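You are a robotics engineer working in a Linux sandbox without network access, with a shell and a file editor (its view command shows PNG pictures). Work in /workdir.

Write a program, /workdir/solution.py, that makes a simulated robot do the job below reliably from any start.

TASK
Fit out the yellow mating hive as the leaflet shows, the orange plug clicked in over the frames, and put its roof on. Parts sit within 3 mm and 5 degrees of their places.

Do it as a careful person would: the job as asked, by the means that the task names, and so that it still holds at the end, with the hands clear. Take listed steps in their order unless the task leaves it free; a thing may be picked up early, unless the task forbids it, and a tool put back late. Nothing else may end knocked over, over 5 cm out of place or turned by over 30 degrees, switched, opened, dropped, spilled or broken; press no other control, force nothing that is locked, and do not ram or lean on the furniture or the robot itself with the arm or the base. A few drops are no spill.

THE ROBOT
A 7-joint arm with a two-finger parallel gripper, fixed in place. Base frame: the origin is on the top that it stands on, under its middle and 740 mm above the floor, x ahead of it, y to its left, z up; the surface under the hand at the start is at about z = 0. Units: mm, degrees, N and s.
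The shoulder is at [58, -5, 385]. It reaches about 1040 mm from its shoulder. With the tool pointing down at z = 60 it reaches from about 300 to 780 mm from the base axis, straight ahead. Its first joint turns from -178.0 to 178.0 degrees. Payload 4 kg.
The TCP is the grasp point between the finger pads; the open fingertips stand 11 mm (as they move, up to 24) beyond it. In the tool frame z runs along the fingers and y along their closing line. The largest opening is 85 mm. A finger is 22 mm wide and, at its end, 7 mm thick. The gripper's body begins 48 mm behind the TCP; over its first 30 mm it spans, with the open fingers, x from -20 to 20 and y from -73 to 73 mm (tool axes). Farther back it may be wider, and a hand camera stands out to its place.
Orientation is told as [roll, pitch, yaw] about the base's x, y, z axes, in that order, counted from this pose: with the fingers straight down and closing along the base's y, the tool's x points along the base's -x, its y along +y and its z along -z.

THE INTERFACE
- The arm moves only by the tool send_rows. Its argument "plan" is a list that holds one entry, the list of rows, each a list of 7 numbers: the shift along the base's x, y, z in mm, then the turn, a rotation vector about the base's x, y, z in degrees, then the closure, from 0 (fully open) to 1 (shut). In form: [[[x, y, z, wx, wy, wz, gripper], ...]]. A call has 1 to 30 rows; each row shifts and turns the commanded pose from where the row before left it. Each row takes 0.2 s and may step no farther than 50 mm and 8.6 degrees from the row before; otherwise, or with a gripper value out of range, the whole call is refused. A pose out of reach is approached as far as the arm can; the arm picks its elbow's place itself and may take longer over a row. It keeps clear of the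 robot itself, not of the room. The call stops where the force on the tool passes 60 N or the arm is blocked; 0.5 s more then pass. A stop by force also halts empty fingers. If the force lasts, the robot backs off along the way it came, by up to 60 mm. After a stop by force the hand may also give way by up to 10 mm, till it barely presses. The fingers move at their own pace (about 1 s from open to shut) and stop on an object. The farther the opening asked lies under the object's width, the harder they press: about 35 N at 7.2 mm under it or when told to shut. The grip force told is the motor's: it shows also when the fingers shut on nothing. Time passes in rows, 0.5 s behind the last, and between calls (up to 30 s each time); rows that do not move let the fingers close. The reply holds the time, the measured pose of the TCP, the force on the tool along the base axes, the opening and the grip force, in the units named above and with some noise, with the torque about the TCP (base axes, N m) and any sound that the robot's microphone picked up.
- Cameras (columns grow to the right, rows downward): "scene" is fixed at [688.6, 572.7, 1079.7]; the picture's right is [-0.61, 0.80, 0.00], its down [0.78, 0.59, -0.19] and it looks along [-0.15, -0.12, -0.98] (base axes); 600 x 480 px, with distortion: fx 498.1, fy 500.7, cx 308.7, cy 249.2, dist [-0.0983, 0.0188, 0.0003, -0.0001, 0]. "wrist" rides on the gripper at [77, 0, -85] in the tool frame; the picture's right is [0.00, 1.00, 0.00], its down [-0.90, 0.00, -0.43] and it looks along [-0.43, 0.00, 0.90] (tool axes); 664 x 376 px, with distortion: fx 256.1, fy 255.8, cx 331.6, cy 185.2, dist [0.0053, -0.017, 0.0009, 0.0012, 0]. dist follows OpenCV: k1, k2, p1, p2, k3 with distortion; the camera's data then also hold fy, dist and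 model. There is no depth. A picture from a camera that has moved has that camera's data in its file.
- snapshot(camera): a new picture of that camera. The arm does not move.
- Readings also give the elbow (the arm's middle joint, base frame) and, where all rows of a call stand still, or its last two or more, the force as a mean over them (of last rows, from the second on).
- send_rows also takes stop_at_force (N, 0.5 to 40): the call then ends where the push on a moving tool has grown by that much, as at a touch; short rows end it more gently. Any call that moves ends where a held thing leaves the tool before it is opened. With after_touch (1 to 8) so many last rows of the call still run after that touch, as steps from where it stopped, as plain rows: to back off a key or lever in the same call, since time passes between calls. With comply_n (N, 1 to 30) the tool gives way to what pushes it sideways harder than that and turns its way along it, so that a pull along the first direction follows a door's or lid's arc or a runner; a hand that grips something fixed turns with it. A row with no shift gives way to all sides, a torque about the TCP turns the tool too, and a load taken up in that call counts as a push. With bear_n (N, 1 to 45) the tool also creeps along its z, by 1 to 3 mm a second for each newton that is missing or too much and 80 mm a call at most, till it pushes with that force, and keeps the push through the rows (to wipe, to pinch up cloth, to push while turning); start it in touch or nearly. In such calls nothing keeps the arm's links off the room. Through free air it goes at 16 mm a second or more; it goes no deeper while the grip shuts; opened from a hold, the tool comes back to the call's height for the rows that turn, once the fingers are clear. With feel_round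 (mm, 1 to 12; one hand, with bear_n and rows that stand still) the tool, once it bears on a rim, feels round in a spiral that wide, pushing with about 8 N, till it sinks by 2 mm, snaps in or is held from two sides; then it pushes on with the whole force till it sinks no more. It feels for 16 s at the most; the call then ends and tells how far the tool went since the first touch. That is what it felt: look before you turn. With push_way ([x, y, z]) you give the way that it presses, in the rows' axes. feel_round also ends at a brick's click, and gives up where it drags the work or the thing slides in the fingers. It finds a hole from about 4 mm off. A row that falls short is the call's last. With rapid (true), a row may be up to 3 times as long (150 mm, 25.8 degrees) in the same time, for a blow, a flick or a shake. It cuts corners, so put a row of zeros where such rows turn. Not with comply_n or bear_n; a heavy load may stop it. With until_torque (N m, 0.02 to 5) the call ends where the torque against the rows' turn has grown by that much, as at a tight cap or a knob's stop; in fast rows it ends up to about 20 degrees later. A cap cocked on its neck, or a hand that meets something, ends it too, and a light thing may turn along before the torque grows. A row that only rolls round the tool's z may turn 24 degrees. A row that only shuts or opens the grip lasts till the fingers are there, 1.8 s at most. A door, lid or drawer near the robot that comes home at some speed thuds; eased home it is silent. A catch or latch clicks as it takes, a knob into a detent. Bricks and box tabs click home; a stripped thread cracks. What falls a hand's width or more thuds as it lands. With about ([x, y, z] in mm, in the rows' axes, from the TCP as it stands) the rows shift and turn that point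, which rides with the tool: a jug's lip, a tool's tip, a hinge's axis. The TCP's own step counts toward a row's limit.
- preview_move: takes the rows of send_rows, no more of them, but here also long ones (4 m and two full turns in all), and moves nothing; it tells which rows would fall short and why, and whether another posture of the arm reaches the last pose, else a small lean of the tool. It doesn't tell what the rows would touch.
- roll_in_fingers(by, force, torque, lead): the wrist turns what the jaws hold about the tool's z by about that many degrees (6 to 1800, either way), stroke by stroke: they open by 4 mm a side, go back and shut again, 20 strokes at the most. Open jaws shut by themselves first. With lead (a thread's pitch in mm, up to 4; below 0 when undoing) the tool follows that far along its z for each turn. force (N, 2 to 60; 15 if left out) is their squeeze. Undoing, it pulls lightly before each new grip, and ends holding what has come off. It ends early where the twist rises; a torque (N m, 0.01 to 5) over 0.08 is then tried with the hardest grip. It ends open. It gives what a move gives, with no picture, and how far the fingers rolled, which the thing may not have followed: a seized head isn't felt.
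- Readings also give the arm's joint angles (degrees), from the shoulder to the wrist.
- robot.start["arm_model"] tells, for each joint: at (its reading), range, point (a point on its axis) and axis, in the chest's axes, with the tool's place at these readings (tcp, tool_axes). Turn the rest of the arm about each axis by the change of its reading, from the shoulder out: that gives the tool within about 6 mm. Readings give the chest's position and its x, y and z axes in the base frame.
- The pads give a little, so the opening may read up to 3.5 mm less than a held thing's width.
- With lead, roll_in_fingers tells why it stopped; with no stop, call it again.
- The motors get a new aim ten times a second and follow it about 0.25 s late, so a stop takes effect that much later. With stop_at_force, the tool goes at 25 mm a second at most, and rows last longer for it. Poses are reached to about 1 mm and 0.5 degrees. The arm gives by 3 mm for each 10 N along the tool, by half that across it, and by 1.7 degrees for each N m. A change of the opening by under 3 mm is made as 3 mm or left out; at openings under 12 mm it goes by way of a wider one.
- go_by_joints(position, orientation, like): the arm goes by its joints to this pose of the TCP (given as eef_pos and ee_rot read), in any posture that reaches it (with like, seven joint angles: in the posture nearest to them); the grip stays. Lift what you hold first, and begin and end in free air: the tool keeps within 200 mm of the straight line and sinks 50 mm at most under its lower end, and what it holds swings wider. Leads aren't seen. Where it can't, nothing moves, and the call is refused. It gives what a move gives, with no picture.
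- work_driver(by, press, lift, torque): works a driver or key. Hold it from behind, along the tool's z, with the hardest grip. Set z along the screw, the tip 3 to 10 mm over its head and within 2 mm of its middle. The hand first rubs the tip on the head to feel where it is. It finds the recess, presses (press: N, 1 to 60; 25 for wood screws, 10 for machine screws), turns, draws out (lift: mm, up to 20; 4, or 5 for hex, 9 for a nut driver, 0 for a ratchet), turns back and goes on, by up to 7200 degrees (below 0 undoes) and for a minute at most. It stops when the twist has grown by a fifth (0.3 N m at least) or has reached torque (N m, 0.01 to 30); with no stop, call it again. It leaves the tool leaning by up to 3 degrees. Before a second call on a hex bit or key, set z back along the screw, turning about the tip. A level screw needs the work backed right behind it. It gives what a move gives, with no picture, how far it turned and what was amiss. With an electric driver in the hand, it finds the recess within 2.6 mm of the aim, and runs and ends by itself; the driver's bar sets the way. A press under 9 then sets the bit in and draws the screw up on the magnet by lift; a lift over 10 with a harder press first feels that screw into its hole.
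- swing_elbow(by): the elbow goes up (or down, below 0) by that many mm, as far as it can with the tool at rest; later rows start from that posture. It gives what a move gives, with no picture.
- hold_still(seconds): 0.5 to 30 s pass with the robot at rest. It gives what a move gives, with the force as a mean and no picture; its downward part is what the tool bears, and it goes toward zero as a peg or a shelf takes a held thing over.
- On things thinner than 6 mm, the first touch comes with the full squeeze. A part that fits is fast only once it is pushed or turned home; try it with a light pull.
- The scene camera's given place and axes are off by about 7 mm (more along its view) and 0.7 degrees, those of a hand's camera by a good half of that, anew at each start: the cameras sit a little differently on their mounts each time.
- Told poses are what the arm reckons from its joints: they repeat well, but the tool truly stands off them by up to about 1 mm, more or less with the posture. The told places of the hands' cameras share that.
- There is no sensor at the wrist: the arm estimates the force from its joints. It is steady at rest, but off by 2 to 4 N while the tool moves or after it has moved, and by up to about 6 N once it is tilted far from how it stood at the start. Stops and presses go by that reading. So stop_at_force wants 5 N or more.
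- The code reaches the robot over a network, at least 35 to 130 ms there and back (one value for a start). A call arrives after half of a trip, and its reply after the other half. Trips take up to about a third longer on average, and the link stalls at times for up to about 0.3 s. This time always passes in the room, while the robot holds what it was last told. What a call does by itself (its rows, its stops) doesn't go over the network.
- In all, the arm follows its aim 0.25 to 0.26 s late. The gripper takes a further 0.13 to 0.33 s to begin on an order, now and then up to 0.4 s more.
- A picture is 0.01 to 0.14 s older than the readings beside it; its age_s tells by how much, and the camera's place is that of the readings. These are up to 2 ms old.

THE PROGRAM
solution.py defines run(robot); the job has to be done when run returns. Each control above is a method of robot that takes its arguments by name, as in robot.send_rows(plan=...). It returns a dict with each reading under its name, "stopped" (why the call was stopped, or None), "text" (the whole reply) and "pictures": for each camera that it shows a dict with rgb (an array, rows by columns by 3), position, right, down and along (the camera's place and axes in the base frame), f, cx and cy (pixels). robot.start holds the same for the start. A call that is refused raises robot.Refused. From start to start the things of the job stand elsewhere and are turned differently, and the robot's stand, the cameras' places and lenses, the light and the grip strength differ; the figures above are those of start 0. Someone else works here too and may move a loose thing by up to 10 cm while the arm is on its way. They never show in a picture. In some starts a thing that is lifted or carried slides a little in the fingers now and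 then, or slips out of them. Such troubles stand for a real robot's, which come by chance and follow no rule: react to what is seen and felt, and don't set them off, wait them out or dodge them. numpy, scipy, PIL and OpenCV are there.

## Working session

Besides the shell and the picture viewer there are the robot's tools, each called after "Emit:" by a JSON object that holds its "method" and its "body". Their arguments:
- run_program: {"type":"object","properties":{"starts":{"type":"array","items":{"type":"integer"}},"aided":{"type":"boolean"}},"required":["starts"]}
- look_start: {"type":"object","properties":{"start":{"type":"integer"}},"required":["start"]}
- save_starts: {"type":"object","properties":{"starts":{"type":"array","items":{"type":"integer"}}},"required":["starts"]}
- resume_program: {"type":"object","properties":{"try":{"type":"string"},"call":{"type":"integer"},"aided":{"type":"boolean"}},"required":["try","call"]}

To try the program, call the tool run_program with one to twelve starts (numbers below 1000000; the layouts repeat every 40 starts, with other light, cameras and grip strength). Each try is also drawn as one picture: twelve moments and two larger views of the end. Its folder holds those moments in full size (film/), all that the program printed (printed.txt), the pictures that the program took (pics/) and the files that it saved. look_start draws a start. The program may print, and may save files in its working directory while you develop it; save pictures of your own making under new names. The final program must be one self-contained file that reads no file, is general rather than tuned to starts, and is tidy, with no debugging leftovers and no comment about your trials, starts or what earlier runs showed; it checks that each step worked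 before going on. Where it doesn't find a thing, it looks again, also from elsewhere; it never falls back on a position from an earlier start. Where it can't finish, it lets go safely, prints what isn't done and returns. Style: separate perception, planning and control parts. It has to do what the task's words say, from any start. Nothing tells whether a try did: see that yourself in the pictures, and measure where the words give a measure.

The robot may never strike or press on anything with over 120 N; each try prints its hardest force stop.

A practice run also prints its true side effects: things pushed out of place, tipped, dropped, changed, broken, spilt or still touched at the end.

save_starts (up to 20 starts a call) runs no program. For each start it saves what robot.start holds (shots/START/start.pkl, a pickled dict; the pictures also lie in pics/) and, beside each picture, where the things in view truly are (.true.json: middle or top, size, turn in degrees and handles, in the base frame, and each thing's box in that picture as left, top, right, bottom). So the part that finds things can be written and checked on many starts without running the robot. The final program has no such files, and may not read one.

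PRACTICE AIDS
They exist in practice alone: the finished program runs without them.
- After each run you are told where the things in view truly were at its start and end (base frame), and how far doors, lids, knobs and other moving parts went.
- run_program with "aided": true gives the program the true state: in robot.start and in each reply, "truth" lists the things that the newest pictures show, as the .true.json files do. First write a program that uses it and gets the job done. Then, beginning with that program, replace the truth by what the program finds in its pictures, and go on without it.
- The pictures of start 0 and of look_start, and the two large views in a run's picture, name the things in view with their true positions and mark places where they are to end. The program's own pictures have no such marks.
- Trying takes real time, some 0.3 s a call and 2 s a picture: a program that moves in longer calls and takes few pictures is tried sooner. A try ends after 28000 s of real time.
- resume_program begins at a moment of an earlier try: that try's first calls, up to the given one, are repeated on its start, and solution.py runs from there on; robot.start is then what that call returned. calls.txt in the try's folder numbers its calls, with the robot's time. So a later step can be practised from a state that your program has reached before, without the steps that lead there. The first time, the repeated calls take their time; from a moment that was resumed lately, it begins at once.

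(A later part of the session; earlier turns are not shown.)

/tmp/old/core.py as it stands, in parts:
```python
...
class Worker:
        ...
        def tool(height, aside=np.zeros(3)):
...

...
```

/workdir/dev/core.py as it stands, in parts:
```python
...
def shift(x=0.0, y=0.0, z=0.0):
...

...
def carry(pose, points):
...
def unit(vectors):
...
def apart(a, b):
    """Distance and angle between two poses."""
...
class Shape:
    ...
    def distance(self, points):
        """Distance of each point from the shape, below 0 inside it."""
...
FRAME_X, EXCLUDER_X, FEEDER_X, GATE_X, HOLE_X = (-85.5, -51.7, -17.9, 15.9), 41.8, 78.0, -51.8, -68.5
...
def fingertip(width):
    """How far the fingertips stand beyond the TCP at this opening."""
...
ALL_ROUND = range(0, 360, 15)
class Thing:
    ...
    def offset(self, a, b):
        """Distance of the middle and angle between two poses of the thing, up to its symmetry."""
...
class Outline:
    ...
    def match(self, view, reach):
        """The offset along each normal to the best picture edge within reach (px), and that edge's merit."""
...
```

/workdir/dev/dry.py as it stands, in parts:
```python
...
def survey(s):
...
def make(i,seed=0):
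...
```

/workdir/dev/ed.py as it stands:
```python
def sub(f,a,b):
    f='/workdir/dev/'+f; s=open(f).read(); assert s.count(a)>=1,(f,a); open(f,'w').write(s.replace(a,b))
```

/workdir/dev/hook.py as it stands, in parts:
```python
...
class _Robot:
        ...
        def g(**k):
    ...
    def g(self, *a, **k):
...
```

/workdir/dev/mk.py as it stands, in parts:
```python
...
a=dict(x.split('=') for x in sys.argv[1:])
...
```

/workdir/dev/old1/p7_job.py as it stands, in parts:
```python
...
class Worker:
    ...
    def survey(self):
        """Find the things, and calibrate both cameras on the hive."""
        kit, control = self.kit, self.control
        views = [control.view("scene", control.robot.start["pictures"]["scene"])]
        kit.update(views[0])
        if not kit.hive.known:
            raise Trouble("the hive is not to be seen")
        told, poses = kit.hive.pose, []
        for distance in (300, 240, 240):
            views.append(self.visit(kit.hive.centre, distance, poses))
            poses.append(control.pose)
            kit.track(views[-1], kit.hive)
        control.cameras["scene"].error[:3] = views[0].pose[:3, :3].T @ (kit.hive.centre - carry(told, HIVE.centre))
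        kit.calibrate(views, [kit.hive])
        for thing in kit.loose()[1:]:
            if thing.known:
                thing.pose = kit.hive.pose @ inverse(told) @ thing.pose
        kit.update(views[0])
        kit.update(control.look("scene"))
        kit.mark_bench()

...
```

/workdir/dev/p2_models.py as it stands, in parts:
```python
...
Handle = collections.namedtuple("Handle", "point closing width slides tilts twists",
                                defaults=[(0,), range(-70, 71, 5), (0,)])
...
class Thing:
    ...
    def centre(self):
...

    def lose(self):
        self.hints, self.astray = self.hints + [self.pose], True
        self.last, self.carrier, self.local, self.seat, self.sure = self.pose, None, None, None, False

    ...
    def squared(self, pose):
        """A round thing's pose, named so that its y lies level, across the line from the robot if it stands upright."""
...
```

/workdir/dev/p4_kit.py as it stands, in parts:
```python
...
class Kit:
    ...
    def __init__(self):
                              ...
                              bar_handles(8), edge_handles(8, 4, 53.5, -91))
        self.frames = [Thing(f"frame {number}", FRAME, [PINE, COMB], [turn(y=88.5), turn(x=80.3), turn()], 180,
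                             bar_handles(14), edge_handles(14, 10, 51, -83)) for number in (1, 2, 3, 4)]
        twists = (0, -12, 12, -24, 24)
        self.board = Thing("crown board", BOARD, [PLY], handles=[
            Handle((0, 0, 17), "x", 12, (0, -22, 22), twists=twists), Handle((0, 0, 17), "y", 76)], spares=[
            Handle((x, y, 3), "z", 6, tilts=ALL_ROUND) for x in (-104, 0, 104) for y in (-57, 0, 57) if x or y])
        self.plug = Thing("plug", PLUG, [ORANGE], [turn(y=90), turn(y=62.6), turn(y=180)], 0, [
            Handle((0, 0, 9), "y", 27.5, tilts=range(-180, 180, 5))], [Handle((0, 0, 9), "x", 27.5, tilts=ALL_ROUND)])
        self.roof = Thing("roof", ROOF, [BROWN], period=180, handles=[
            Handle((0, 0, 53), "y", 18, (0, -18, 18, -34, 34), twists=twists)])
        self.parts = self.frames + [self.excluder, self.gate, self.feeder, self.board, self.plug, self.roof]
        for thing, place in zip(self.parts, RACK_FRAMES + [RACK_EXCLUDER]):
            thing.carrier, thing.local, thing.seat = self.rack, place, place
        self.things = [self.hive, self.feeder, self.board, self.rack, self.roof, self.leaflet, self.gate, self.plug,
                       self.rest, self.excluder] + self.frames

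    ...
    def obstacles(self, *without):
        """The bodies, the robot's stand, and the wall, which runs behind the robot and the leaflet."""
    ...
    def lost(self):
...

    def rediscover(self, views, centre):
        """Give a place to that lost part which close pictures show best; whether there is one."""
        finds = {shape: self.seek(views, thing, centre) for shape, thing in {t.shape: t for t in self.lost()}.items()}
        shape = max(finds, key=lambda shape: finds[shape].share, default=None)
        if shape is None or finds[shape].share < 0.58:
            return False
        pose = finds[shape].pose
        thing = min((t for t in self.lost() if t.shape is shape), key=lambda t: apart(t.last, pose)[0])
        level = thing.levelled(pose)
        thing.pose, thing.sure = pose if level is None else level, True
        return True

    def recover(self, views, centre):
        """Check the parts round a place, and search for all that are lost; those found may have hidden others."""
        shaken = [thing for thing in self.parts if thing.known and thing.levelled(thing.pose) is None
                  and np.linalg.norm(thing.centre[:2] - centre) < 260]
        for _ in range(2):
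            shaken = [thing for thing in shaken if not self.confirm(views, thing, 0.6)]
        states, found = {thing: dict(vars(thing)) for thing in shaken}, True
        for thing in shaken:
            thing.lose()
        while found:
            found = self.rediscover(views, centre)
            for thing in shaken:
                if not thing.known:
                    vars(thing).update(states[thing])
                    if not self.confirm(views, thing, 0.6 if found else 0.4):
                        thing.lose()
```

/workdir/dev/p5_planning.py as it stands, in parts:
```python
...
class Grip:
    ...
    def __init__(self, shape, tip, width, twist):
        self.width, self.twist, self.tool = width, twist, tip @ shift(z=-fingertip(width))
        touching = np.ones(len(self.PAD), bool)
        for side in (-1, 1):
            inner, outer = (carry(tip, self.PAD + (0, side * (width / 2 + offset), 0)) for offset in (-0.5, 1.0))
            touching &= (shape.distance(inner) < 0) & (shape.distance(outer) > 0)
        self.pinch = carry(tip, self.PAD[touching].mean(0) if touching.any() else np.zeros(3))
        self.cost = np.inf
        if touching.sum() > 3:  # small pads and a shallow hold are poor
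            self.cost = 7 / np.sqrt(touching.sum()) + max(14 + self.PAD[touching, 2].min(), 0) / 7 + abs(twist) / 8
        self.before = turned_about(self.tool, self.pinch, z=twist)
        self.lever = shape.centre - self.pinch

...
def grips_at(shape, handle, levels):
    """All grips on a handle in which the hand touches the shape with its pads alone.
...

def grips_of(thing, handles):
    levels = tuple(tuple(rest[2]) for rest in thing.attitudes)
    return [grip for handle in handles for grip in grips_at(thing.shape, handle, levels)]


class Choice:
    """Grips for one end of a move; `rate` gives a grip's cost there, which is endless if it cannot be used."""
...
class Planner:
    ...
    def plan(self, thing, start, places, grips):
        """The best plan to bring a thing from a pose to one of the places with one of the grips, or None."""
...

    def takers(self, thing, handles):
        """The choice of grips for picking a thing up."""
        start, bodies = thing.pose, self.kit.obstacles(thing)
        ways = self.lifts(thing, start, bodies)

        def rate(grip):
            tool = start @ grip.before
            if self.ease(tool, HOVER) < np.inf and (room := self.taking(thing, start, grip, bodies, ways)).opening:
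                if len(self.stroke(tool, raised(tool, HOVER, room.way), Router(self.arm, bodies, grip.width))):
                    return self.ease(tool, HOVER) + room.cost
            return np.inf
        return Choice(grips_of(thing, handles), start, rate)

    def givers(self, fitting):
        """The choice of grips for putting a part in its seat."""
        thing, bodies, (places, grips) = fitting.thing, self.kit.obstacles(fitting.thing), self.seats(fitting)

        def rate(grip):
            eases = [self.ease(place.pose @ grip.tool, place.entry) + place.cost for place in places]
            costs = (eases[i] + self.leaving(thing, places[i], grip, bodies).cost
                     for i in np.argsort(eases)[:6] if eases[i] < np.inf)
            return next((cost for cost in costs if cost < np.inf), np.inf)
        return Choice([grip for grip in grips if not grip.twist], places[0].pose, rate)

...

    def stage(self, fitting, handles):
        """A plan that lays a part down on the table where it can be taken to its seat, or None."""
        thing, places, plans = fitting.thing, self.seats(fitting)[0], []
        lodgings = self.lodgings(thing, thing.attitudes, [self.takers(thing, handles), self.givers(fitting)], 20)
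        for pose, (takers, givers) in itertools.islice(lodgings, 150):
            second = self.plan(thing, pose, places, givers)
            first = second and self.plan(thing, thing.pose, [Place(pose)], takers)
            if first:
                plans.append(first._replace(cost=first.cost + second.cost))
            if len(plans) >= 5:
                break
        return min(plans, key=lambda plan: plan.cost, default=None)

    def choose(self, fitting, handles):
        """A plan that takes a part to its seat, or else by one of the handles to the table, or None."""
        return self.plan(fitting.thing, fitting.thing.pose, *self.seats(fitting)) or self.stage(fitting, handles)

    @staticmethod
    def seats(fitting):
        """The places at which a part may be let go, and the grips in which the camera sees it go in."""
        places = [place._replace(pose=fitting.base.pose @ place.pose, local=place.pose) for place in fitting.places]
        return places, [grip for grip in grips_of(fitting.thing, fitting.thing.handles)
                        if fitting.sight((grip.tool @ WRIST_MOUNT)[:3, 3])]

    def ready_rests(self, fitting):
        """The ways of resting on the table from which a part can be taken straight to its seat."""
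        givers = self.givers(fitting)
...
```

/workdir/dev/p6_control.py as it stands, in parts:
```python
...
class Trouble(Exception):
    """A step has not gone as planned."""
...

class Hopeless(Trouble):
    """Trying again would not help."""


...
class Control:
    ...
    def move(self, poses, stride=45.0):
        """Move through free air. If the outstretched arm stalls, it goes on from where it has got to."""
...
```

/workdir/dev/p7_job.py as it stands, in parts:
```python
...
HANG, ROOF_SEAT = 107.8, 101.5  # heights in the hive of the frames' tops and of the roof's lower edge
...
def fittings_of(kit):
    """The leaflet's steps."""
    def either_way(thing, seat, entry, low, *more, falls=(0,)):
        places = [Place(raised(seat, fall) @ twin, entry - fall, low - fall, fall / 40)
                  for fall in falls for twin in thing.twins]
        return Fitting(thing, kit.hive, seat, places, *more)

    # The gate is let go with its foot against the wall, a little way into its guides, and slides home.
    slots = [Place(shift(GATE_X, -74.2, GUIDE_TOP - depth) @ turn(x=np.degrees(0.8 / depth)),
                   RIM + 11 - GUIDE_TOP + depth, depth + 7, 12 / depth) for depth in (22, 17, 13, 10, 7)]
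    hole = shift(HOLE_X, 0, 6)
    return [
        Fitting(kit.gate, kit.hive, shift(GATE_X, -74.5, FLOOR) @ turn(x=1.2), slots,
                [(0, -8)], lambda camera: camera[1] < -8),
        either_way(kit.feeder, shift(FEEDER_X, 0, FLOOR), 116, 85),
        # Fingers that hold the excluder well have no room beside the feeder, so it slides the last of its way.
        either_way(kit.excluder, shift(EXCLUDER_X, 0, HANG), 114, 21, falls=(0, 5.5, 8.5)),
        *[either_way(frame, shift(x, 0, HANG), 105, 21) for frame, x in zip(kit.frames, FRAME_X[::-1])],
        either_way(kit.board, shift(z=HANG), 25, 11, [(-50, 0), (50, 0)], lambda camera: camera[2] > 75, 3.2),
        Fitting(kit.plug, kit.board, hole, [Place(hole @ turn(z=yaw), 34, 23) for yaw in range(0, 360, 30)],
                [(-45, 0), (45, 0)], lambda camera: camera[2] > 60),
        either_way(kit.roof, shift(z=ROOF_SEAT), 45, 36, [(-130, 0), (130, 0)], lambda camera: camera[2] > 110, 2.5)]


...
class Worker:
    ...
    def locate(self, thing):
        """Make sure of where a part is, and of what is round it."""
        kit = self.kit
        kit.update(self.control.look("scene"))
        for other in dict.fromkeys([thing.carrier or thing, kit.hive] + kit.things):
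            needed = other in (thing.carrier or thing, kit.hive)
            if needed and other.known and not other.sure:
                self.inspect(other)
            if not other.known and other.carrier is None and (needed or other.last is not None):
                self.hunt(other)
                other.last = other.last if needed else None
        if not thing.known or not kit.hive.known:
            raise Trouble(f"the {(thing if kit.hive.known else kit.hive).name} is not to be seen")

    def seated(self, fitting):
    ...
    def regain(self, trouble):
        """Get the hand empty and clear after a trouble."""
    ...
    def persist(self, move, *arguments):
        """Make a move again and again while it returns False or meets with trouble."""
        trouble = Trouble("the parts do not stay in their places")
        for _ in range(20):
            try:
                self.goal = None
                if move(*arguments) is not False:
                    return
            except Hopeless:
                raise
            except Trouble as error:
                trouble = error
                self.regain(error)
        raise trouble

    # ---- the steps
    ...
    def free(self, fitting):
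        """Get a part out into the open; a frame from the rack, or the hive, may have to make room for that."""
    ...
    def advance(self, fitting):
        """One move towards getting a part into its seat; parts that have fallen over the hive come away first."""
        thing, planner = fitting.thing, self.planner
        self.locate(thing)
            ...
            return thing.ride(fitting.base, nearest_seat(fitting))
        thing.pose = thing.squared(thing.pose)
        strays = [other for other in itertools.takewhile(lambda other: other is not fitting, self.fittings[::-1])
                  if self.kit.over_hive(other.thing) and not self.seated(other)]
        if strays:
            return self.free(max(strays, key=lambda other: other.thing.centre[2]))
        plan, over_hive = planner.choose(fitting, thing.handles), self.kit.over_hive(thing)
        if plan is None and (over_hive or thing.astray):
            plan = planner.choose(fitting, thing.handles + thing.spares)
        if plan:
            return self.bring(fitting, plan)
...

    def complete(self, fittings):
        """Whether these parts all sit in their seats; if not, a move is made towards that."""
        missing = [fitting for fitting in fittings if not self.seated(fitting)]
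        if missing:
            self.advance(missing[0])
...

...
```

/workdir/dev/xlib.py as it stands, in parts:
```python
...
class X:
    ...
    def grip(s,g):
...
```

```bash
cd /workdir/dev; export OMP_NUM_THREADS=1; python - <<'E'
from ed import sub
sub('p4_kit.py','''    def rediscover(self, views, centre):
''','''    def rediscover(self, views, centre, shaken):
''')
sub('p4_kit.py','''        thing = min((t for t in self.lost() if t.shape is shape), key=lambda t: apart(t.last, pose)[0])
''','''        thing = min((thing for thing in self.lost() if thing.shape is shape),
                    key=lambda thing: min(thing.offset(thing.last, pose)[0], 25) + (thing in shaken))
''')
sub('p4_kit.py','self.rediscover(views, centre)','self.rediscover(views, centre, shaken)')
sub('p7_job.py','''    def either_way(thing, seat, entry, low, *more, falls=(0,)):''','''    def either_way(thing, seat, entry, low, *more, falls=(0,)):''')
sub('p7_job.py','''        # Fingers that hold the excluder well have no room beside the feeder, so it slides the last of its way.
        either_way(kit.excluder, shift(EXCLUDER_X, 0, HANG), 114, 21, falls=(0, 5.5, 8.5)),
        *[either_way(frame, shift(x, 0, HANG), 105, 21) for frame, x in zip(kit.frames, FRAME_X[::-1])],
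''','''        either_way(kit.excluder, shift(EXCLUDER_X, 0, HANG), 114, 21, falls=falls),
        *[either_way(frame, shift(x, 0, HANG), 105, 21, falls=falls) for frame, x in zip(kit.frames, FRAME_X[::-1])],
''')
sub('p7_job.py','''    hole = shift(HOLE_X, 0, 6)
''','''    # Where fingers that hold a hanging part well have no room, it slides the last of its way.
    falls, hole = (0, 5.5, 8.5), shift(HOLE_X, 0, 6)
''')
E
python mk.py; cat g4.py; python g4.py 1 4 5 15 31
```

```text
from dry import *
def hold(g,shape):
    tip=g.tool@shift(z=fingertip(g.width)); t=np.ones(len(g.PAD),bool)
    for s in (-1,1):
        a,b=(carry(tip,g.PAD+(0,s*(g.width/2+o),0)) for o in (-.5,1.)); t&=(shape.distance(a)<0)&(shape.distance(b)>0)
    return -g.PAD[t,2].min(),t.sum()
_l=Worker.lift
def lift(s,t,p):
    T=p.start@p.grip.tool; U=p.place.pose@p.grip.tool
    print('  ',t.name,'w',p.grip.width,'hold/n',*hold(p.grip,t.shape),f'tilt {np.degrees(np.arccos(-T[2,2])):.0f}->{np.degrees(np.arccos(-U[2,2])):.0f} entry',p.place.entry,'open',p.taking.opening,p.leaving.opening); _l(s,t,p)
Worker.lift=lift
for i in sys.argv[1:]:
    w=make(int(i)); w=w[0] if isinstance(w,tuple) else w; print(i)
    for n,f in w.steps(): f()
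1
   gate w 50 hold/n 15.0 14 tilt 41->28 entry 80.0 open 68 62
   feeder w 12 hold/n 19.0 78 tilt 5->5 entry 116 open 30 24
   excluder w 8 hold/n 11.0 54 tilt 10->10 entry 105.5 open 26 20
   frame 1 w 14 hold/n 15.0 58 tilt 15->15 entry 96.5 open 32 22
   frame 2 w 14 hold/n 15.0 58 tilt 15->15 entry 105 open 32 26
   frame 3 w 14 hold/n 15.0 58 tilt 15->15 entry 105 open 32 26
   frame 4 w 14 hold/n 15.0 58 tilt 15->15 entry 96.5 open 32 19.0
   crown board w 76 hold/n 13.0 39 tilt 30->30 entry 25 open 85 85
   plug w 27.5 hold/n 13.0 30 tilt 10->37 entry 30.0 open 45.5 39.5
   plug w 27.5 hold/n 11.0 23 tilt 53->10 entry 34 open 45.5 39.5
   roof w 18 hold/n 23.0 72 tilt 50->50 entry 45 open 36 30
4
   gate w 50 hold/n 15.0 20 tilt 16->16 entry 30.0 open 68 62
   gate w 50 hold/n 15.0 14 tilt 41->28 entry 80.0 open 68 62
   feeder w 12 hold/n 19.0 78 tilt 5->5 entry 116 open 30 24
   excluder w 8 hold/n 11.0 54 tilt 10->10 entry 105.5 open 26 20
   frame 1 w 14 hold/n 15.0 58 tilt 15->15 entry 96.5 open 32 22
   frame 2 w 14 hold/n 15.0 58 tilt 15->15 entry 105 open 32 26
   frame 3 w 14 hold/n 15.0 58 tilt 15->15 entry 105 open 32 26
   frame 4 w 14 hold/n 15.0 58 tilt 15->15 entry 96.5 open 32 19.0
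   crown board w 76 hold/n 15.0 46 tilt 15->15 entry 25 open 85 85
   plug w 27.5 hold/n 13.0 30 tilt 10->37 entry 30.0 open 45.5 39.5
   plug w 27.5 hold/n 11.0 23 tilt 53->10 entry 34 open 45.5 39.5
   roof w 18 hold/n 27.0 99 tilt 45->45 entry 45 open 36 30
5
   gate w 50 hold/n 15.0 14 tilt 41->28 entry 80.0 open 68 62
   feeder w 12 hold/n 19.0 78 tilt 5->5 entry 116 open 30 24
   excluder w 8 hold/n 9.0 55 tilt nan->0 entry 105.5 open 26 20
   frame 1 w 14 hold/n 15.0 58 tilt 15->15 entry 105 open 32 19.0
   frame 2 w 14 hold/n 15.0 58 tilt 15->15 entry 105 open 32 26
   frame 3 w 14 hold/n 15.0 58 tilt 15->15 entry 105 open 32 26
   frame 4 w 14 hold/n 15.0 58 tilt 15->15 entry 96.5 open 32 19.0
   crown board w 76 hold/n 13.0 36 tilt 25->25 entry 25 open 85 85
   plug w 27.5 hold/n 5.0 9 tilt 45->45 entry 34 open 45.5 39.5
   roof w 18 hold/n 25.0 66 tilt 55->55 entry 45 open 36 30
15
   gate w 50 hold/n 15.0 15 tilt 36->36 entry 30.0 open 68 62
   gate w 50 hold/n 15.0 14 tilt 41->28 entry 80.0 open 68 62
   feeder w 12 hold/n 19.0 78 tilt 5->5 entry 116 open 30 24
   excluder w 8 hold/n 11.0 54 tilt 10->10 entry 105.5 open 26 20
   frame 1 w 14 hold/n 15.0 58 tilt 15->15 entry 96.5 open 32 22
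   frame 2 w 14 hold/n 15.0 58 tilt 15->15 entry 105 open 32 26
   frame 3 w 14 hold/n 15.0 58 tilt 15->15 entry 105 open 32 26
   frame 4 w 14 hold/n 15.0 58 tilt 15->15 entry 96.5 open 32 19.0
   crown board w 12 hold/n 17.0 72 tilt 30->30 entry 30.0 open 30 24
   crown board w 12 hold/n 15.0 83 tilt 5->5 entry 25 open 30 24
   plug w 27.5 hold/n 13.0 30 tilt 10->37 entry 30.0 open 45.5 39.5
   plug w 27.5 hold/n 9.0 18 tilt 48->15 entry 34 open 45.5 39.5
   roof w 18 hold/n 27.0 99 tilt 45->45 entry 45 open 78 30
31
   gate w 50 hold/n 5.0 4 tilt 61->61 entry 30.0 open 58 62
   gate w 50 hold/n 15.0 14 tilt 41->28 entry 80.0 open 68 62
   feeder w 12 hold/n 19.0 78 tilt 5->5 entry 116 open 30 24
   excluder w 8 hold/n 11.0 54 tilt 10->10 entry 105.5 open 26 20
   frame 1 w 14 hold/n 15.0 58 tilt 15->15 entry 105 open 32 19.0
   frame 2 w 14 hold/n 15.0 58 tilt 15->15 entry 105 open 32 26
   frame 3 w 14 hold/n 15.0 58 tilt 15->15 entry 105 open 32 26
   frame 4 w 14 hold/n 15.0 58 tilt 15->15 entry 96.5 open 32 19.0
   crown board w 12 hold/n 17.0 72 tilt 30->30 entry 25 open 30 24
   plug w 27.5 hold/n 5.0 9 tilt 40->50 entry 34 open 45.5 39.5
   roof w 18 hold/n 25.0 93 tilt 40->40 entry 45 open 36 30/workdir/dev/g4.py:10: RuntimeWarning: invalid value encountered in arccos
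  print('  ',t.name,'w',p.grip.width,'hold/n',*hold(p.grip,t.shape),f'tilt {np.degrees(np.arccos(-T[2,2])):.0f}->{np.degrees(np.arccos(-U[2,2])):.0f} entry',p.place.entry,'open',p.taking.opening,p.leaving.opening); _l(s,t,p)
```

```bash
cd /workdir/dev; export OMP_NUM_THREADS=1; python - <<'E'
from ed import sub
sub('p4_kit.py','''            Handle((0, 0, 9), "y", 27.5, tilts=range(-180, 180, 5))]''','''            Handle((0, 0, 13), "y", 27.5, tilts=range(-180, 180, 5))]''')
sub('p7_job.py','''        if not thing.known or not kit.hive.known:
            raise Trouble(f"the {(thing if kit.hive.known else kit.hive).name} is not to be seen")
''','''        if not kit.hive.known:
            raise Missing("the hive is not to be seen")
''')
sub('p7_job.py','''        thing.pose = thing.squared(thing.pose)
        strays''','''        strays''')
sub('p7_job.py','''            return self.free(max(strays, key=lambda other: other.thing.centre[2]))
''','''            return self.free(max(strays, key=lambda other: other.thing.centre[2]))
        if not thing.known:
            raise Missing(f"the {thing.name} is not to be seen")
        thing.pose = thing.squared(thing.pose)
''')
sub('p7_job.py','''        trouble = Trouble("the parts do not stay in their places")
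        for _ in range(20):
            try:
                self.goal = None
                if move(*arguments) is not False:
                    return
            except Hopeless:
                raise
            except Trouble as error:
                trouble = error
                self.regain(error)
        raise trouble
''','''        trouble, patience = Trouble("the parts do not stay in their places"), 24
        while patience > 0:
            try:
                self.goal, patience = None, patience - 1
                if move(*arguments) is not False:
                    return
            except Hopeless:
                raise
            except Trouble as error:
                trouble, patience = error, patience - 7 * isinstance(error, Missing)
                self.regain(error)
        raise trouble
''')
sub('p6_control.py','''class Hopeless(Trouble):''','''class Missing(Trouble):
    """A thorough search has not found a thing."""


class Hopeless(Trouble):''')
sub('p7_job.py','''        missing = [fitting for fitting in fittings if not self.seated(fitting)]
''','''        for a, b in itertools.permutations(self.fittings, 2):
            if a.thing.shape is b.thing.shape and self.seated(a._replace(thing=b.thing)) and not self.seated(a):
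                a.thing.swap(b.thing)
        missing = [fitting for fitting in fittings if not self.seated(fitting)]
''')
sub('p2_models.py','''    def lose(self):''','''    def swap(self, other):
        """Change places with a thing that looks the same."""
        self.__dict__, other.__dict__ = dict(vars(other), name=self.name), dict(vars(self), name=other.name)

    def lose(self):''')
E
python mk.py; sed -i 's/np.arccos(-T\[2,2\])/np.arccos(min(-T[2,2],1))/; s/np.arccos(-U\[2,2\])/np.arccos(min(-U[2,2],1))/' g4.py; cat par.sh; (timeout 570 python g4.py $(seq 0 2 38) > /tmp/g0.txt 2>&1 &) ; timeout 570 python g4.py $(seq 1 2 39) > /tmp/g1.txt 2>&1; tail -3 /tmp/g1.txt
```

```text
#!/bin/bash
export OMP_NUM_THREADS=1 OPENBLAS_NUM_THREADS=1; (python $1 $(seq 0 2 39) > /tmp/a.txt 2>&1 & python $1 $(seq 1 2 39) > /tmp/b.txt 2>&1; wait); sort -s -n -k1,1 /tmp/a.txt /tmp/b.txt
   frame 3 w 14 hold/n 15.0 58 tilt 15->15 entry 105 open 32 26
   frame 4 w 14 hold/n 15.0 58 tilt 15->15 entry 96.5 open 32 19.0
   crown board w 76 hold/n 13.0 36 tilt 20->20 entry
```

```bash
cd /workdir/dev; cat > hsum.py <<'E'
import sys,re,collections
L={}
for f in ('/tmp/g0.txt','/tmp/g1.txt'):
    for l in open(f):
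        if re.fullmatch(r'\d+\n',l): c=L.setdefault(int(l),[])
        elif 'open' in l: m=re.match(r'\s+(.*) w (\S+) hold/n (\S+) (\d+) tilt (\S+) entry (\S+)',l); c.append(m.groups())
for i in sorted(L): print(i,' | '.join(f"{n[:5]} w{w} {float(h):.0f}/{k} {t}{'S' if e=='30.0' else ''}" for n,w,h,k,t,e in L[i] if float(h)<11 or e=='30.0' or n=='plug'))
E
python hsum.py
```

```text
0 gate w50 15/20 16->16S | plug w27.5 9/21 35->55
1 plug w27.5 13/27 10->37S | plug w27.5 9/22 23->40
2 gate w50 15/20 16->16S | exclu w8 9/55 0->0 | crown w76 13/36 25->25S | plug w27.5 9/20 40->50
3 gate w50 15/20 16->16S | exclu w8 9/55 0->0 | plug w27.5 9/20 40->50
4 gate w50 15/20 16->16S | plug w27.5 13/27 10->37S | plug w27.5 11/21 43->20
5 exclu w8 9/55 0->0 | plug w27.5 9/25 20->70
6 gate w50 15/20 16->16S | plug w27.5 9/20 40->50
7 exclu w8 9/55 0->0 | plug w27.5 9/20 40->50
8 plug w27.5 9/25 20->70
9 plug w27.5 5/15 20->70
10 plug w27.5 13/27 10->37S | plug w27.5 9/20 13->50
11 gate w50 5/5 46->23 | exclu w8 9/55 0->0 | plug w27.5 11/27 10->17S | plug w27.5 9/18 33->30
12 gate w50 15/20 16->16S | plug w27.5 13/27 10->37S | plug w27.5 11/22 38->25
13 gate w50 7/17 4->4S | plug w27.5 13/27 10->37S | plug w27.5 5/14 2->65
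14 gate w50 9/22 14->14S | plug w27.5 5/15 20->70
15 gate w50 15/15 36->36S | crown w12 17/72 30->30S | plug w27.5 5/15 20->70
16 plug w27.5 9/25 20->70
17 gate w50 17/18 6->6S | plug w27.5 9/20 40->50
18 gate w50 15/20 16->16S | crown w76 13/39 35->35S | plug w27.5 5/15 20->70
19 gate w50 9/22 14->14S | plug w27.5 9/21 35->55
20 gate w50 15/20 16->16S | exclu w8 9/55 0->0 | plug w27.5 5/14 25->65
21 plug w27.5 9/20 40->50
22 gate w50 9/22 14->14S | plug w27.5 9/20 40->50
23 gate w50 15/20 16->16S
24 gate w50 5/5 46->23 | plug w27.5 9/20 40->50
26 exclu w8 9/55 0->0 | plug w27.5 9/20 40->50
28 
```

```bash
cd /workdir/dev; export OMP_NUM_THREADS=1; python - <<'E'
from ed import sub
sub('p4_kit.py','''            Handle((0, 0, 13), "y", 27.5, tilts=range(-180, 180, 5))], [Handle((0, 0, 9), "x", 27.5, tilts=ALL_ROUND)])''','''            Handle((0, 0, z), "y", 27.5, tilts=range(-180, 180, 5)) for z in (12, 16)], [
            Handle((0, 0, 9), "x", 27.5, tilts=ALL_ROUND)])''')
sub('p5_planning.py','''        self.cost = np.inf
        if touching.sum() > 3:  # small pads and a shallow hold are poor
            self.cost = 7 / np.sqrt(touching.sum()) + max(14 + self.PAD[touching, 2].min(), 0) / 7 + abs(twist) / 8
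''','''        self.cost, self.hold = np.inf, -self.PAD[touching, 2].min(initial=0)
        if touching.sum() > 3:  # small pads and a shallow hold are poor
            self.cost = 7 / np.sqrt(touching.sum()) + max(14 - self.hold, 0) / 7 + abs(twist) / 8
''')
sub('p5_planning.py','''def grips_of(thing, handles):
    levels = tuple(tuple(rest[2]) for rest in thing.attitudes)
    return [grip for handle in handles for grip in grips_at(thing.shape, handle, levels)]''','''def grips_of(thing, handles, hold=0):
    """The grips on these handles in which the thing reaches at least `hold` mm up the pads."""
    levels = tuple(tuple(rest[2]) for rest in thing.attitudes)
    return [grip for handle in handles for grip in grips_at(thing.shape, handle, levels) if grip.hold >= hold]''')
sub('p5_planning.py','def takers(self, thing, handles):','def takers(self, thing, handles, hold=0):')
sub('p5_planning.py','return Choice(grips_of(thing, handles), start, rate)','return Choice(grips_of(thing, handles, hold), start, rate)')
sub('p5_planning.py','def givers(self, fitting):','def givers(self, fitting, hold=0):')
sub('p5_planning.py','''        thing, bodies, (places, grips) = fitting.thing, self.kit.obstacles(fitting.thing), self.seats(fitting)
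''','''        thing, bodies, (places, grips) = fitting.thing, self.kit.obstacles(fitting.thing), self.seats(fitting, hold)
''')
sub('p5_planning.py','''    def stage(self, fitting, handles):''','''    def stage(self, fitting, handles, hold):''')
sub('p5_planning.py','''        thing, places, plans = fitting.thing, self.seats(fitting)[0], []
        lodgings = self.lodgings(thing, thing.attitudes, [self.takers(thing, handles), self.givers(fitting)], 20)
        for pose, (takers, givers) in itertools.islice(lodgings, 150):''','''        thing, places, plans = fitting.thing, self.seats(fitting, hold)[0], []
        choices = [self.takers(thing, handles, hold), self.givers(fitting, hold)]
        for pose, (takers, givers) in itertools.islice(self.lodgings(thing, thing.attitudes, choices, 20), 150):''')
sub('p5_planning.py','''        """A plan that takes a part to its seat, or else by one of the handles to the table, or None."""
        return self.plan(fitting.thing, fitting.thing.pose, *self.seats(fitting)) or self.stage(fitting, handles)

    @staticmethod
    def seats(fitting):''','''        """A plan that takes a part to its seat, or else by one of the handles to the table, or None.

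        A part may slide some way in the fingers, so two moves with a deep hold are better than a shallow one.
        """
        thing = fitting.thing
        for hold in (7, 0):
            if plan := self.plan(thing, thing.pose, *self.seats(fitting, hold)) or self.stage(fitting, handles, hold):
                return plan
        return None

    @staticmethod
    def seats(fitting, hold):''')
sub('p5_planning.py',"grips_of(fitting.thing, fitting.thing.handles)\n","grips_of(fitting.thing, fitting.thing.handles, hold)\n")
E
python mk.py; python slips.py 23 2>&1 | tail -30; (timeout 1500 python g4.py $(seq 0 2 38) > /tmp/g0.txt 2>&1 &) ; (timeout 1500 python g4.py $(seq 1 2 39) > /tmp/g1.txt 2>&1 &)
```

```text
   call 34 pick 0 gate w50 gc1.5 tilt 14->14 dt None row 1 z 38.8
   call 50 pick 1 gate w50 gc1.5 tilt 14->14 dt 0 row 8 z 104.6
   call 78 pick 2 gate w50 gc1.7 tilt 4->4 dt 2 row 8 z 80.8
026_start44 picks 3
   call 67 pick 2 gate w50 gc1.9 tilt 41->28 dt 2 row 5 z 202.8
026_start45 picks 21
   call 287 pick 7 frame 4 w14 gc1.1 tilt 5->5 dt 3 row 17 z 241.4
026_start46 picks 11
026_start49 picks 11
026_start54 picks 12
026_start55 picks 4
   call 156 pick 4 excluder w8 gc1.5 tilt 1->0 dt 2 row 1 z 197.9
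026_start56 picks 10
026_start57 picks 17
   call 181 pick 4 excluder w8 gc1.5 tilt 1->0 dt 3 row 12 z 251.6
   call 716 pick 14 plug w27.5 gc1.8 tilt 38->25 dt 2 row 6 z 201.8
026_start71 picks 10
026_start73 picks 12
('crown', 'w12') 0 8
('crown', 'w76') 0 5
('excluder', 'w10') 1 5
('excluder', 'w8') 7 21
('feeder', 'w12') 1 20
('feeder', 'w50') 1 3
('frame', 'w10') 0 1
('frame', 'w14') 1 60
('gate', 'w26') 2 20
('gate', 'w50') 6 37
('plug', 'w27.5') 2 27
('roof', 'w18') 0 13
```

```bash
cd /workdir/dev; export OMP_NUM_THREADS=1; cat > g5.py <<'E'
from dry import *
def slack(g,shape,pose):
    tip=g.tool@shift(z=fingertip(g.width)); up=pose[2,:3]; y=tip[:3,1]; up=unit(up-(up@y)*y); out=[]
    for s in range(0,24,2):
        t=np.ones(len(g.PAD),bool)
        for side in (-1,1):
            a,b=(carry(tip,g.PAD+(0,side*(g.width/2+o),0))+s*up for o in (-.5,1.)); t&=(shape.distance(a)<0)&(shape.distance(b)>0)
        out.append(int(t.sum()))
    return out
for i in sys.argv[1:]:
    w,R=make(int(i)); w.survey(); f=w.fittings[0]; t=f.thing
    for _ in range(2):
        p=w.planner.choose(f,t.handles)
        if p is None: break
        print(i,p.grip.width,p.grip.hold,p.grip.pinch,'start',slack(p.grip,t.shape,p.start),'end',slack(p.grip,t.shape,p.place.pose))
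        if p.place.local is not None: break
        t.pose=p.place.pose
E
python g5.py 0 1 2 11 13 14 17 2>&1 | tail -20; python slips.py 23 | grep -B1 gate | grep -v "^--" | cut -c1-100 | head -30
```

```text
0 50 15.0 [ 0.  -1.5 55. ] start [20, 18, 15, 11, 8, 5, 1, 0, 0, 0, 0, 0] end [20, 18, 15, 11, 8, 5, 1, 0, 0, 0, 0, 0]
0 50 15.0 [-0.   -1.55 70.45] start [14, 13, 11, 10, 8, 6, 5, 4, 1, 0, 0, 0] end [14, 13, 11, 9, 8, 6, 4, 3, 1, 0, 0, 0]
1 50 15.0 [-0.   -1.55 70.45] start [14, 13, 11, 10, 8, 6, 5, 4, 1, 0, 0, 0] end [14, 13, 11, 9, 8, 6, 4, 3, 1, 0, 0, 0]
2 50 15.0 [ 0.  -1.5 55. ] start [20, 18, 15, 11, 8, 5, 1, 0, 0, 0, 0, 0] end [20, 18, 15, 11, 8, 5, 1, 0, 0, 0, 0, 0]
2 50 15.0 [-0.   -1.55 70.45] start [14, 13, 11, 10, 8, 6, 5, 4, 1, 0, 0, 0] end [14, 13, 11, 9, 8, 6, 4, 3, 1, 0, 0, 0]
11 50 7.0 [ 0.   -1.33 74.58] start [7, 5, 5, 4, 2, 1, 0, 0, 0, 0, 0, 0] end [7, 5, 4, 3, 1, 0, 0, 0, 0, 0, 0, 0]
13 50 7.0 [ 0.  -1.5 55. ] start [17, 17, 13, 4, 0, 0, 0, 0, 0, 0, 0, 0] end [17, 17, 13, 4, 0, 0, 0, 0, 0, 0, 0, 0]
13 50 15.0 [-0.   -1.55 70.45] start [14, 13, 11, 10, 8, 6, 5, 4, 1, 0, 0, 0] end [14, 13, 11, 9, 8, 6, 4, 3, 1, 0, 0, 0]
14 50 9.0 [ 0.  -1.5 55. ] start [22, 22, 22, 22, 11, 0, 0, 0, 0, 0, 0, 0] end [22, 22, 22, 22, 11, 0, 0, 0, 0, 0, 0, 0]
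14 50 15.0 [-0.   -1.55 70.45] start [14, 13, 11, 10, 8, 6, 5, 4, 1, 0, 0, 0] end [14, 13, 11, 9, 8, 6, 4, 3, 1, 0, 0, 0]
024_start13 picks 20
   call 37 pick 1 gate w50 gc1.5 tilt 14->14 dt 4 row 23 z 171.2
   call 292 pick 10 gate w26 gc1.0 tilt 10->10 dt 0 row 4 z 65.0
   call 497 pick 17 gate w26 gc0.9 tilt 0->0 dt 2 row 9 z 71.5
024_start20 picks 15
   call 61 pick 2 gate w50 gc1.9 tilt 41->28 dt 0 row 7 z 86.2
026_start42 picks 4
   call 34 pick 0 gate w50 gc1.5 tilt 14->14 dt None row 1 z 38.8
   call 50 pick 1 gate w50 gc1.5 tilt 14->14 dt 0 row 8 z 104.6
   call 78 pick 2 gate w50 gc1.7 tilt 4->4 dt 2 row 8 z 80.8
026_start44 picks 3
   call 67 pick 2 gate w50 gc1.9 tilt 41->28 dt 2 row 5 z 202.8
('frame', 'w14') 1 60
('gate', 'w26') 2 20
('gate', 'w50') 6 37
```

```bash
sleep 570; cd /workdir/dev; python hsum.py | tail -40
```

```text
0 gate w50 15/20 16->16S | plug w27.5 11/23 20->70
1 plug w27.5 13/29 10->37S | plug w27.5 11/24 2->65
2 gate w50 15/20 16->16S | exclu w8 9/55 0->0 | crown w76 13/36 25->25S | plug w27.5 11/23 20->70
3 gate w50 15/20 16->16S | exclu w8 9/55 0->0 | plug w27.5 11/23 20->70
4 gate w50 15/20 16->16S | plug w27.5 13/29 10->10S | plug w27.5 11/23 20->70
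5 plug w27.5 11/23 20->70
6 gate w50 15/20 16->16S | plug w27.5 11/23 20->70
7 exclu w8 9/55 0->0 | plug w27.5 11/23 20->70
8 plug w27.5 11/23 20->70
9 plug w27.5 11/23 20->70
10 plug w27.5 11/29 10->17S | plug w27.5 11/25 43->20
11 gate w50 7/7 46->23 | plug w27.5 11/29 10->17S | plug w27.5 11/24 2->65
12 gate w50 15/20 16->16S | plug w27.5 13/29 10->37S | plug w27.5 15/23 7->70
13 gate w50 7/17 4->4S | plug w27.5 13/29 10->37S | plug w27.5 11/24 2->65
14 gate w50 9/22 14->14S | plug w27.5 11/23 20->70
15 gate w50 15/15 36->36S | crown w12 17/72 30->30S | plug w27.5 11/23 20->70
16 plug w27.5 11/23 20->70
17 gate w50 17/18 6->6S | exclu w8 9/55 0->0 | plug w27.5 11/23 20->70
18 gate w50 15/20 16->16S | crown w76 13/39 35->35S | plug w27.5 11/23 20->70
19 gate w50 9/22 14->14S | plug w27.5 11/23 20->70
20 gate w50 15/20 16->16S | exclu w8 9/55 0->0 | plug w27.5 11/24 25->65
21 plug w27.5 11/23 20->70
22 gate w50 9/22 14->14S | plug w27.5 11/23 20->70
23 gate w50 15/20 16->16S
24 gate w50 15/20 16->16S | plug w27.5 11/23 20->70
26 exclu w8 9/55 0->0 | plug w27.5 11/23 20->70
28 
```

```bash
cd /workdir/dev; pkill -f g4.py; export OMP_NUM_THREADS=1; grep -h "plan plug" ../runs/02[3-6]*/log.txt | grep -o "tilt [0-9]*->[0-9]*" | sort | uniq -c | sort -k1nr | head -20 | tr '\n' ';'; sed -i 's/falls, hole = (0, 5.5, 8.5)/falls, hole = (0, 5.5, 9, 12.5)/' p7_job.py; python mk.py; (python g4.py 2 7 | grep -v "roof\|crown\|plug\|gate\|feeder" > /tmp/g0.txt &) ; python g4.py 3 1 | grep -v "roof\|crown\|plug\|gate\|feeder"; sleep 20; cat /tmp/g0.txt
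```

```text
      6 tilt 33->30;      2 tilt 45->45;      2 tilt 48->15;      2 tilt 53->10;      2 tilt 60->30;      1 tilt 18->45;      1 tilt 38->25;      1 tilt 40->50;      1 tilt 45->46;3
   excluder w 8 hold/n 13.0 56 tilt 5->5 entry 101.5 open 26 20
   frame 1 w 14 hold/n 15.0 58 tilt 15->15 entry 105 open 32 19.0
   frame 2 w 14 hold/n 15.0 58 tilt 15->15 entry 105 open 32 26
   frame 3 w 14 hold/n 17.0 56 tilt 5->5 entry 105 open 32 22
   frame 4 w 14 hold/n 17.0 56 tilt 5->5 entry 96 open 32 19.0
1
   excluder w 8 hold/n 13.0 56 tilt 5->5 entry 101.5 open 26 20
   frame 1 w 14 hold/n 15.0 58 tilt 15->15 entry 96 open 32 22
   frame 2 w 14 hold/n 15.0 58 tilt 15->15 entry 105 open 32 26
   frame 3 w 14 hold/n 15.0 58 tilt 15->15 entry 105 open 32 26
   frame 4 w 14 hold/n 15.0 58 tilt 15->15 entry 96 open 32 19.0
2
   excluder w 8 hold/n 13.0 56 tilt 5->5 entry 101.5 open 26 20
   frame 1 w 14 hold/n 15.0 58 tilt 15->15 entry 96 open 32 22
   frame 2 w 14 hold/n 15.0 58 tilt 15->15 entry 105 open 32 26
   frame 3 w 14 hold/n 15.0 58 tilt 15->15 entry 105 open 32 26
   frame 4 w 14 hold/n 15.0 58 tilt 15->15 entry 96 open 32 19.0
7
   excluder w 8 hold/n 13.0 56 tilt 5->5 entry 101.5 open 26 20
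   frame 1 w 14 hold/n 15.0 58 tilt 15->15 entry 105 open 32 19.0
   frame 2 w 14 hold/n 17.0 56 tilt 5->5 entry 105 open 32 22
   frame 3 w 14 hold/n 17.0 56 tilt 5->5 entry 105 open 32 22
   frame 4 w 14 hold/n 17.0 56 tilt 5->5 entry 96 open 32 19.0
```

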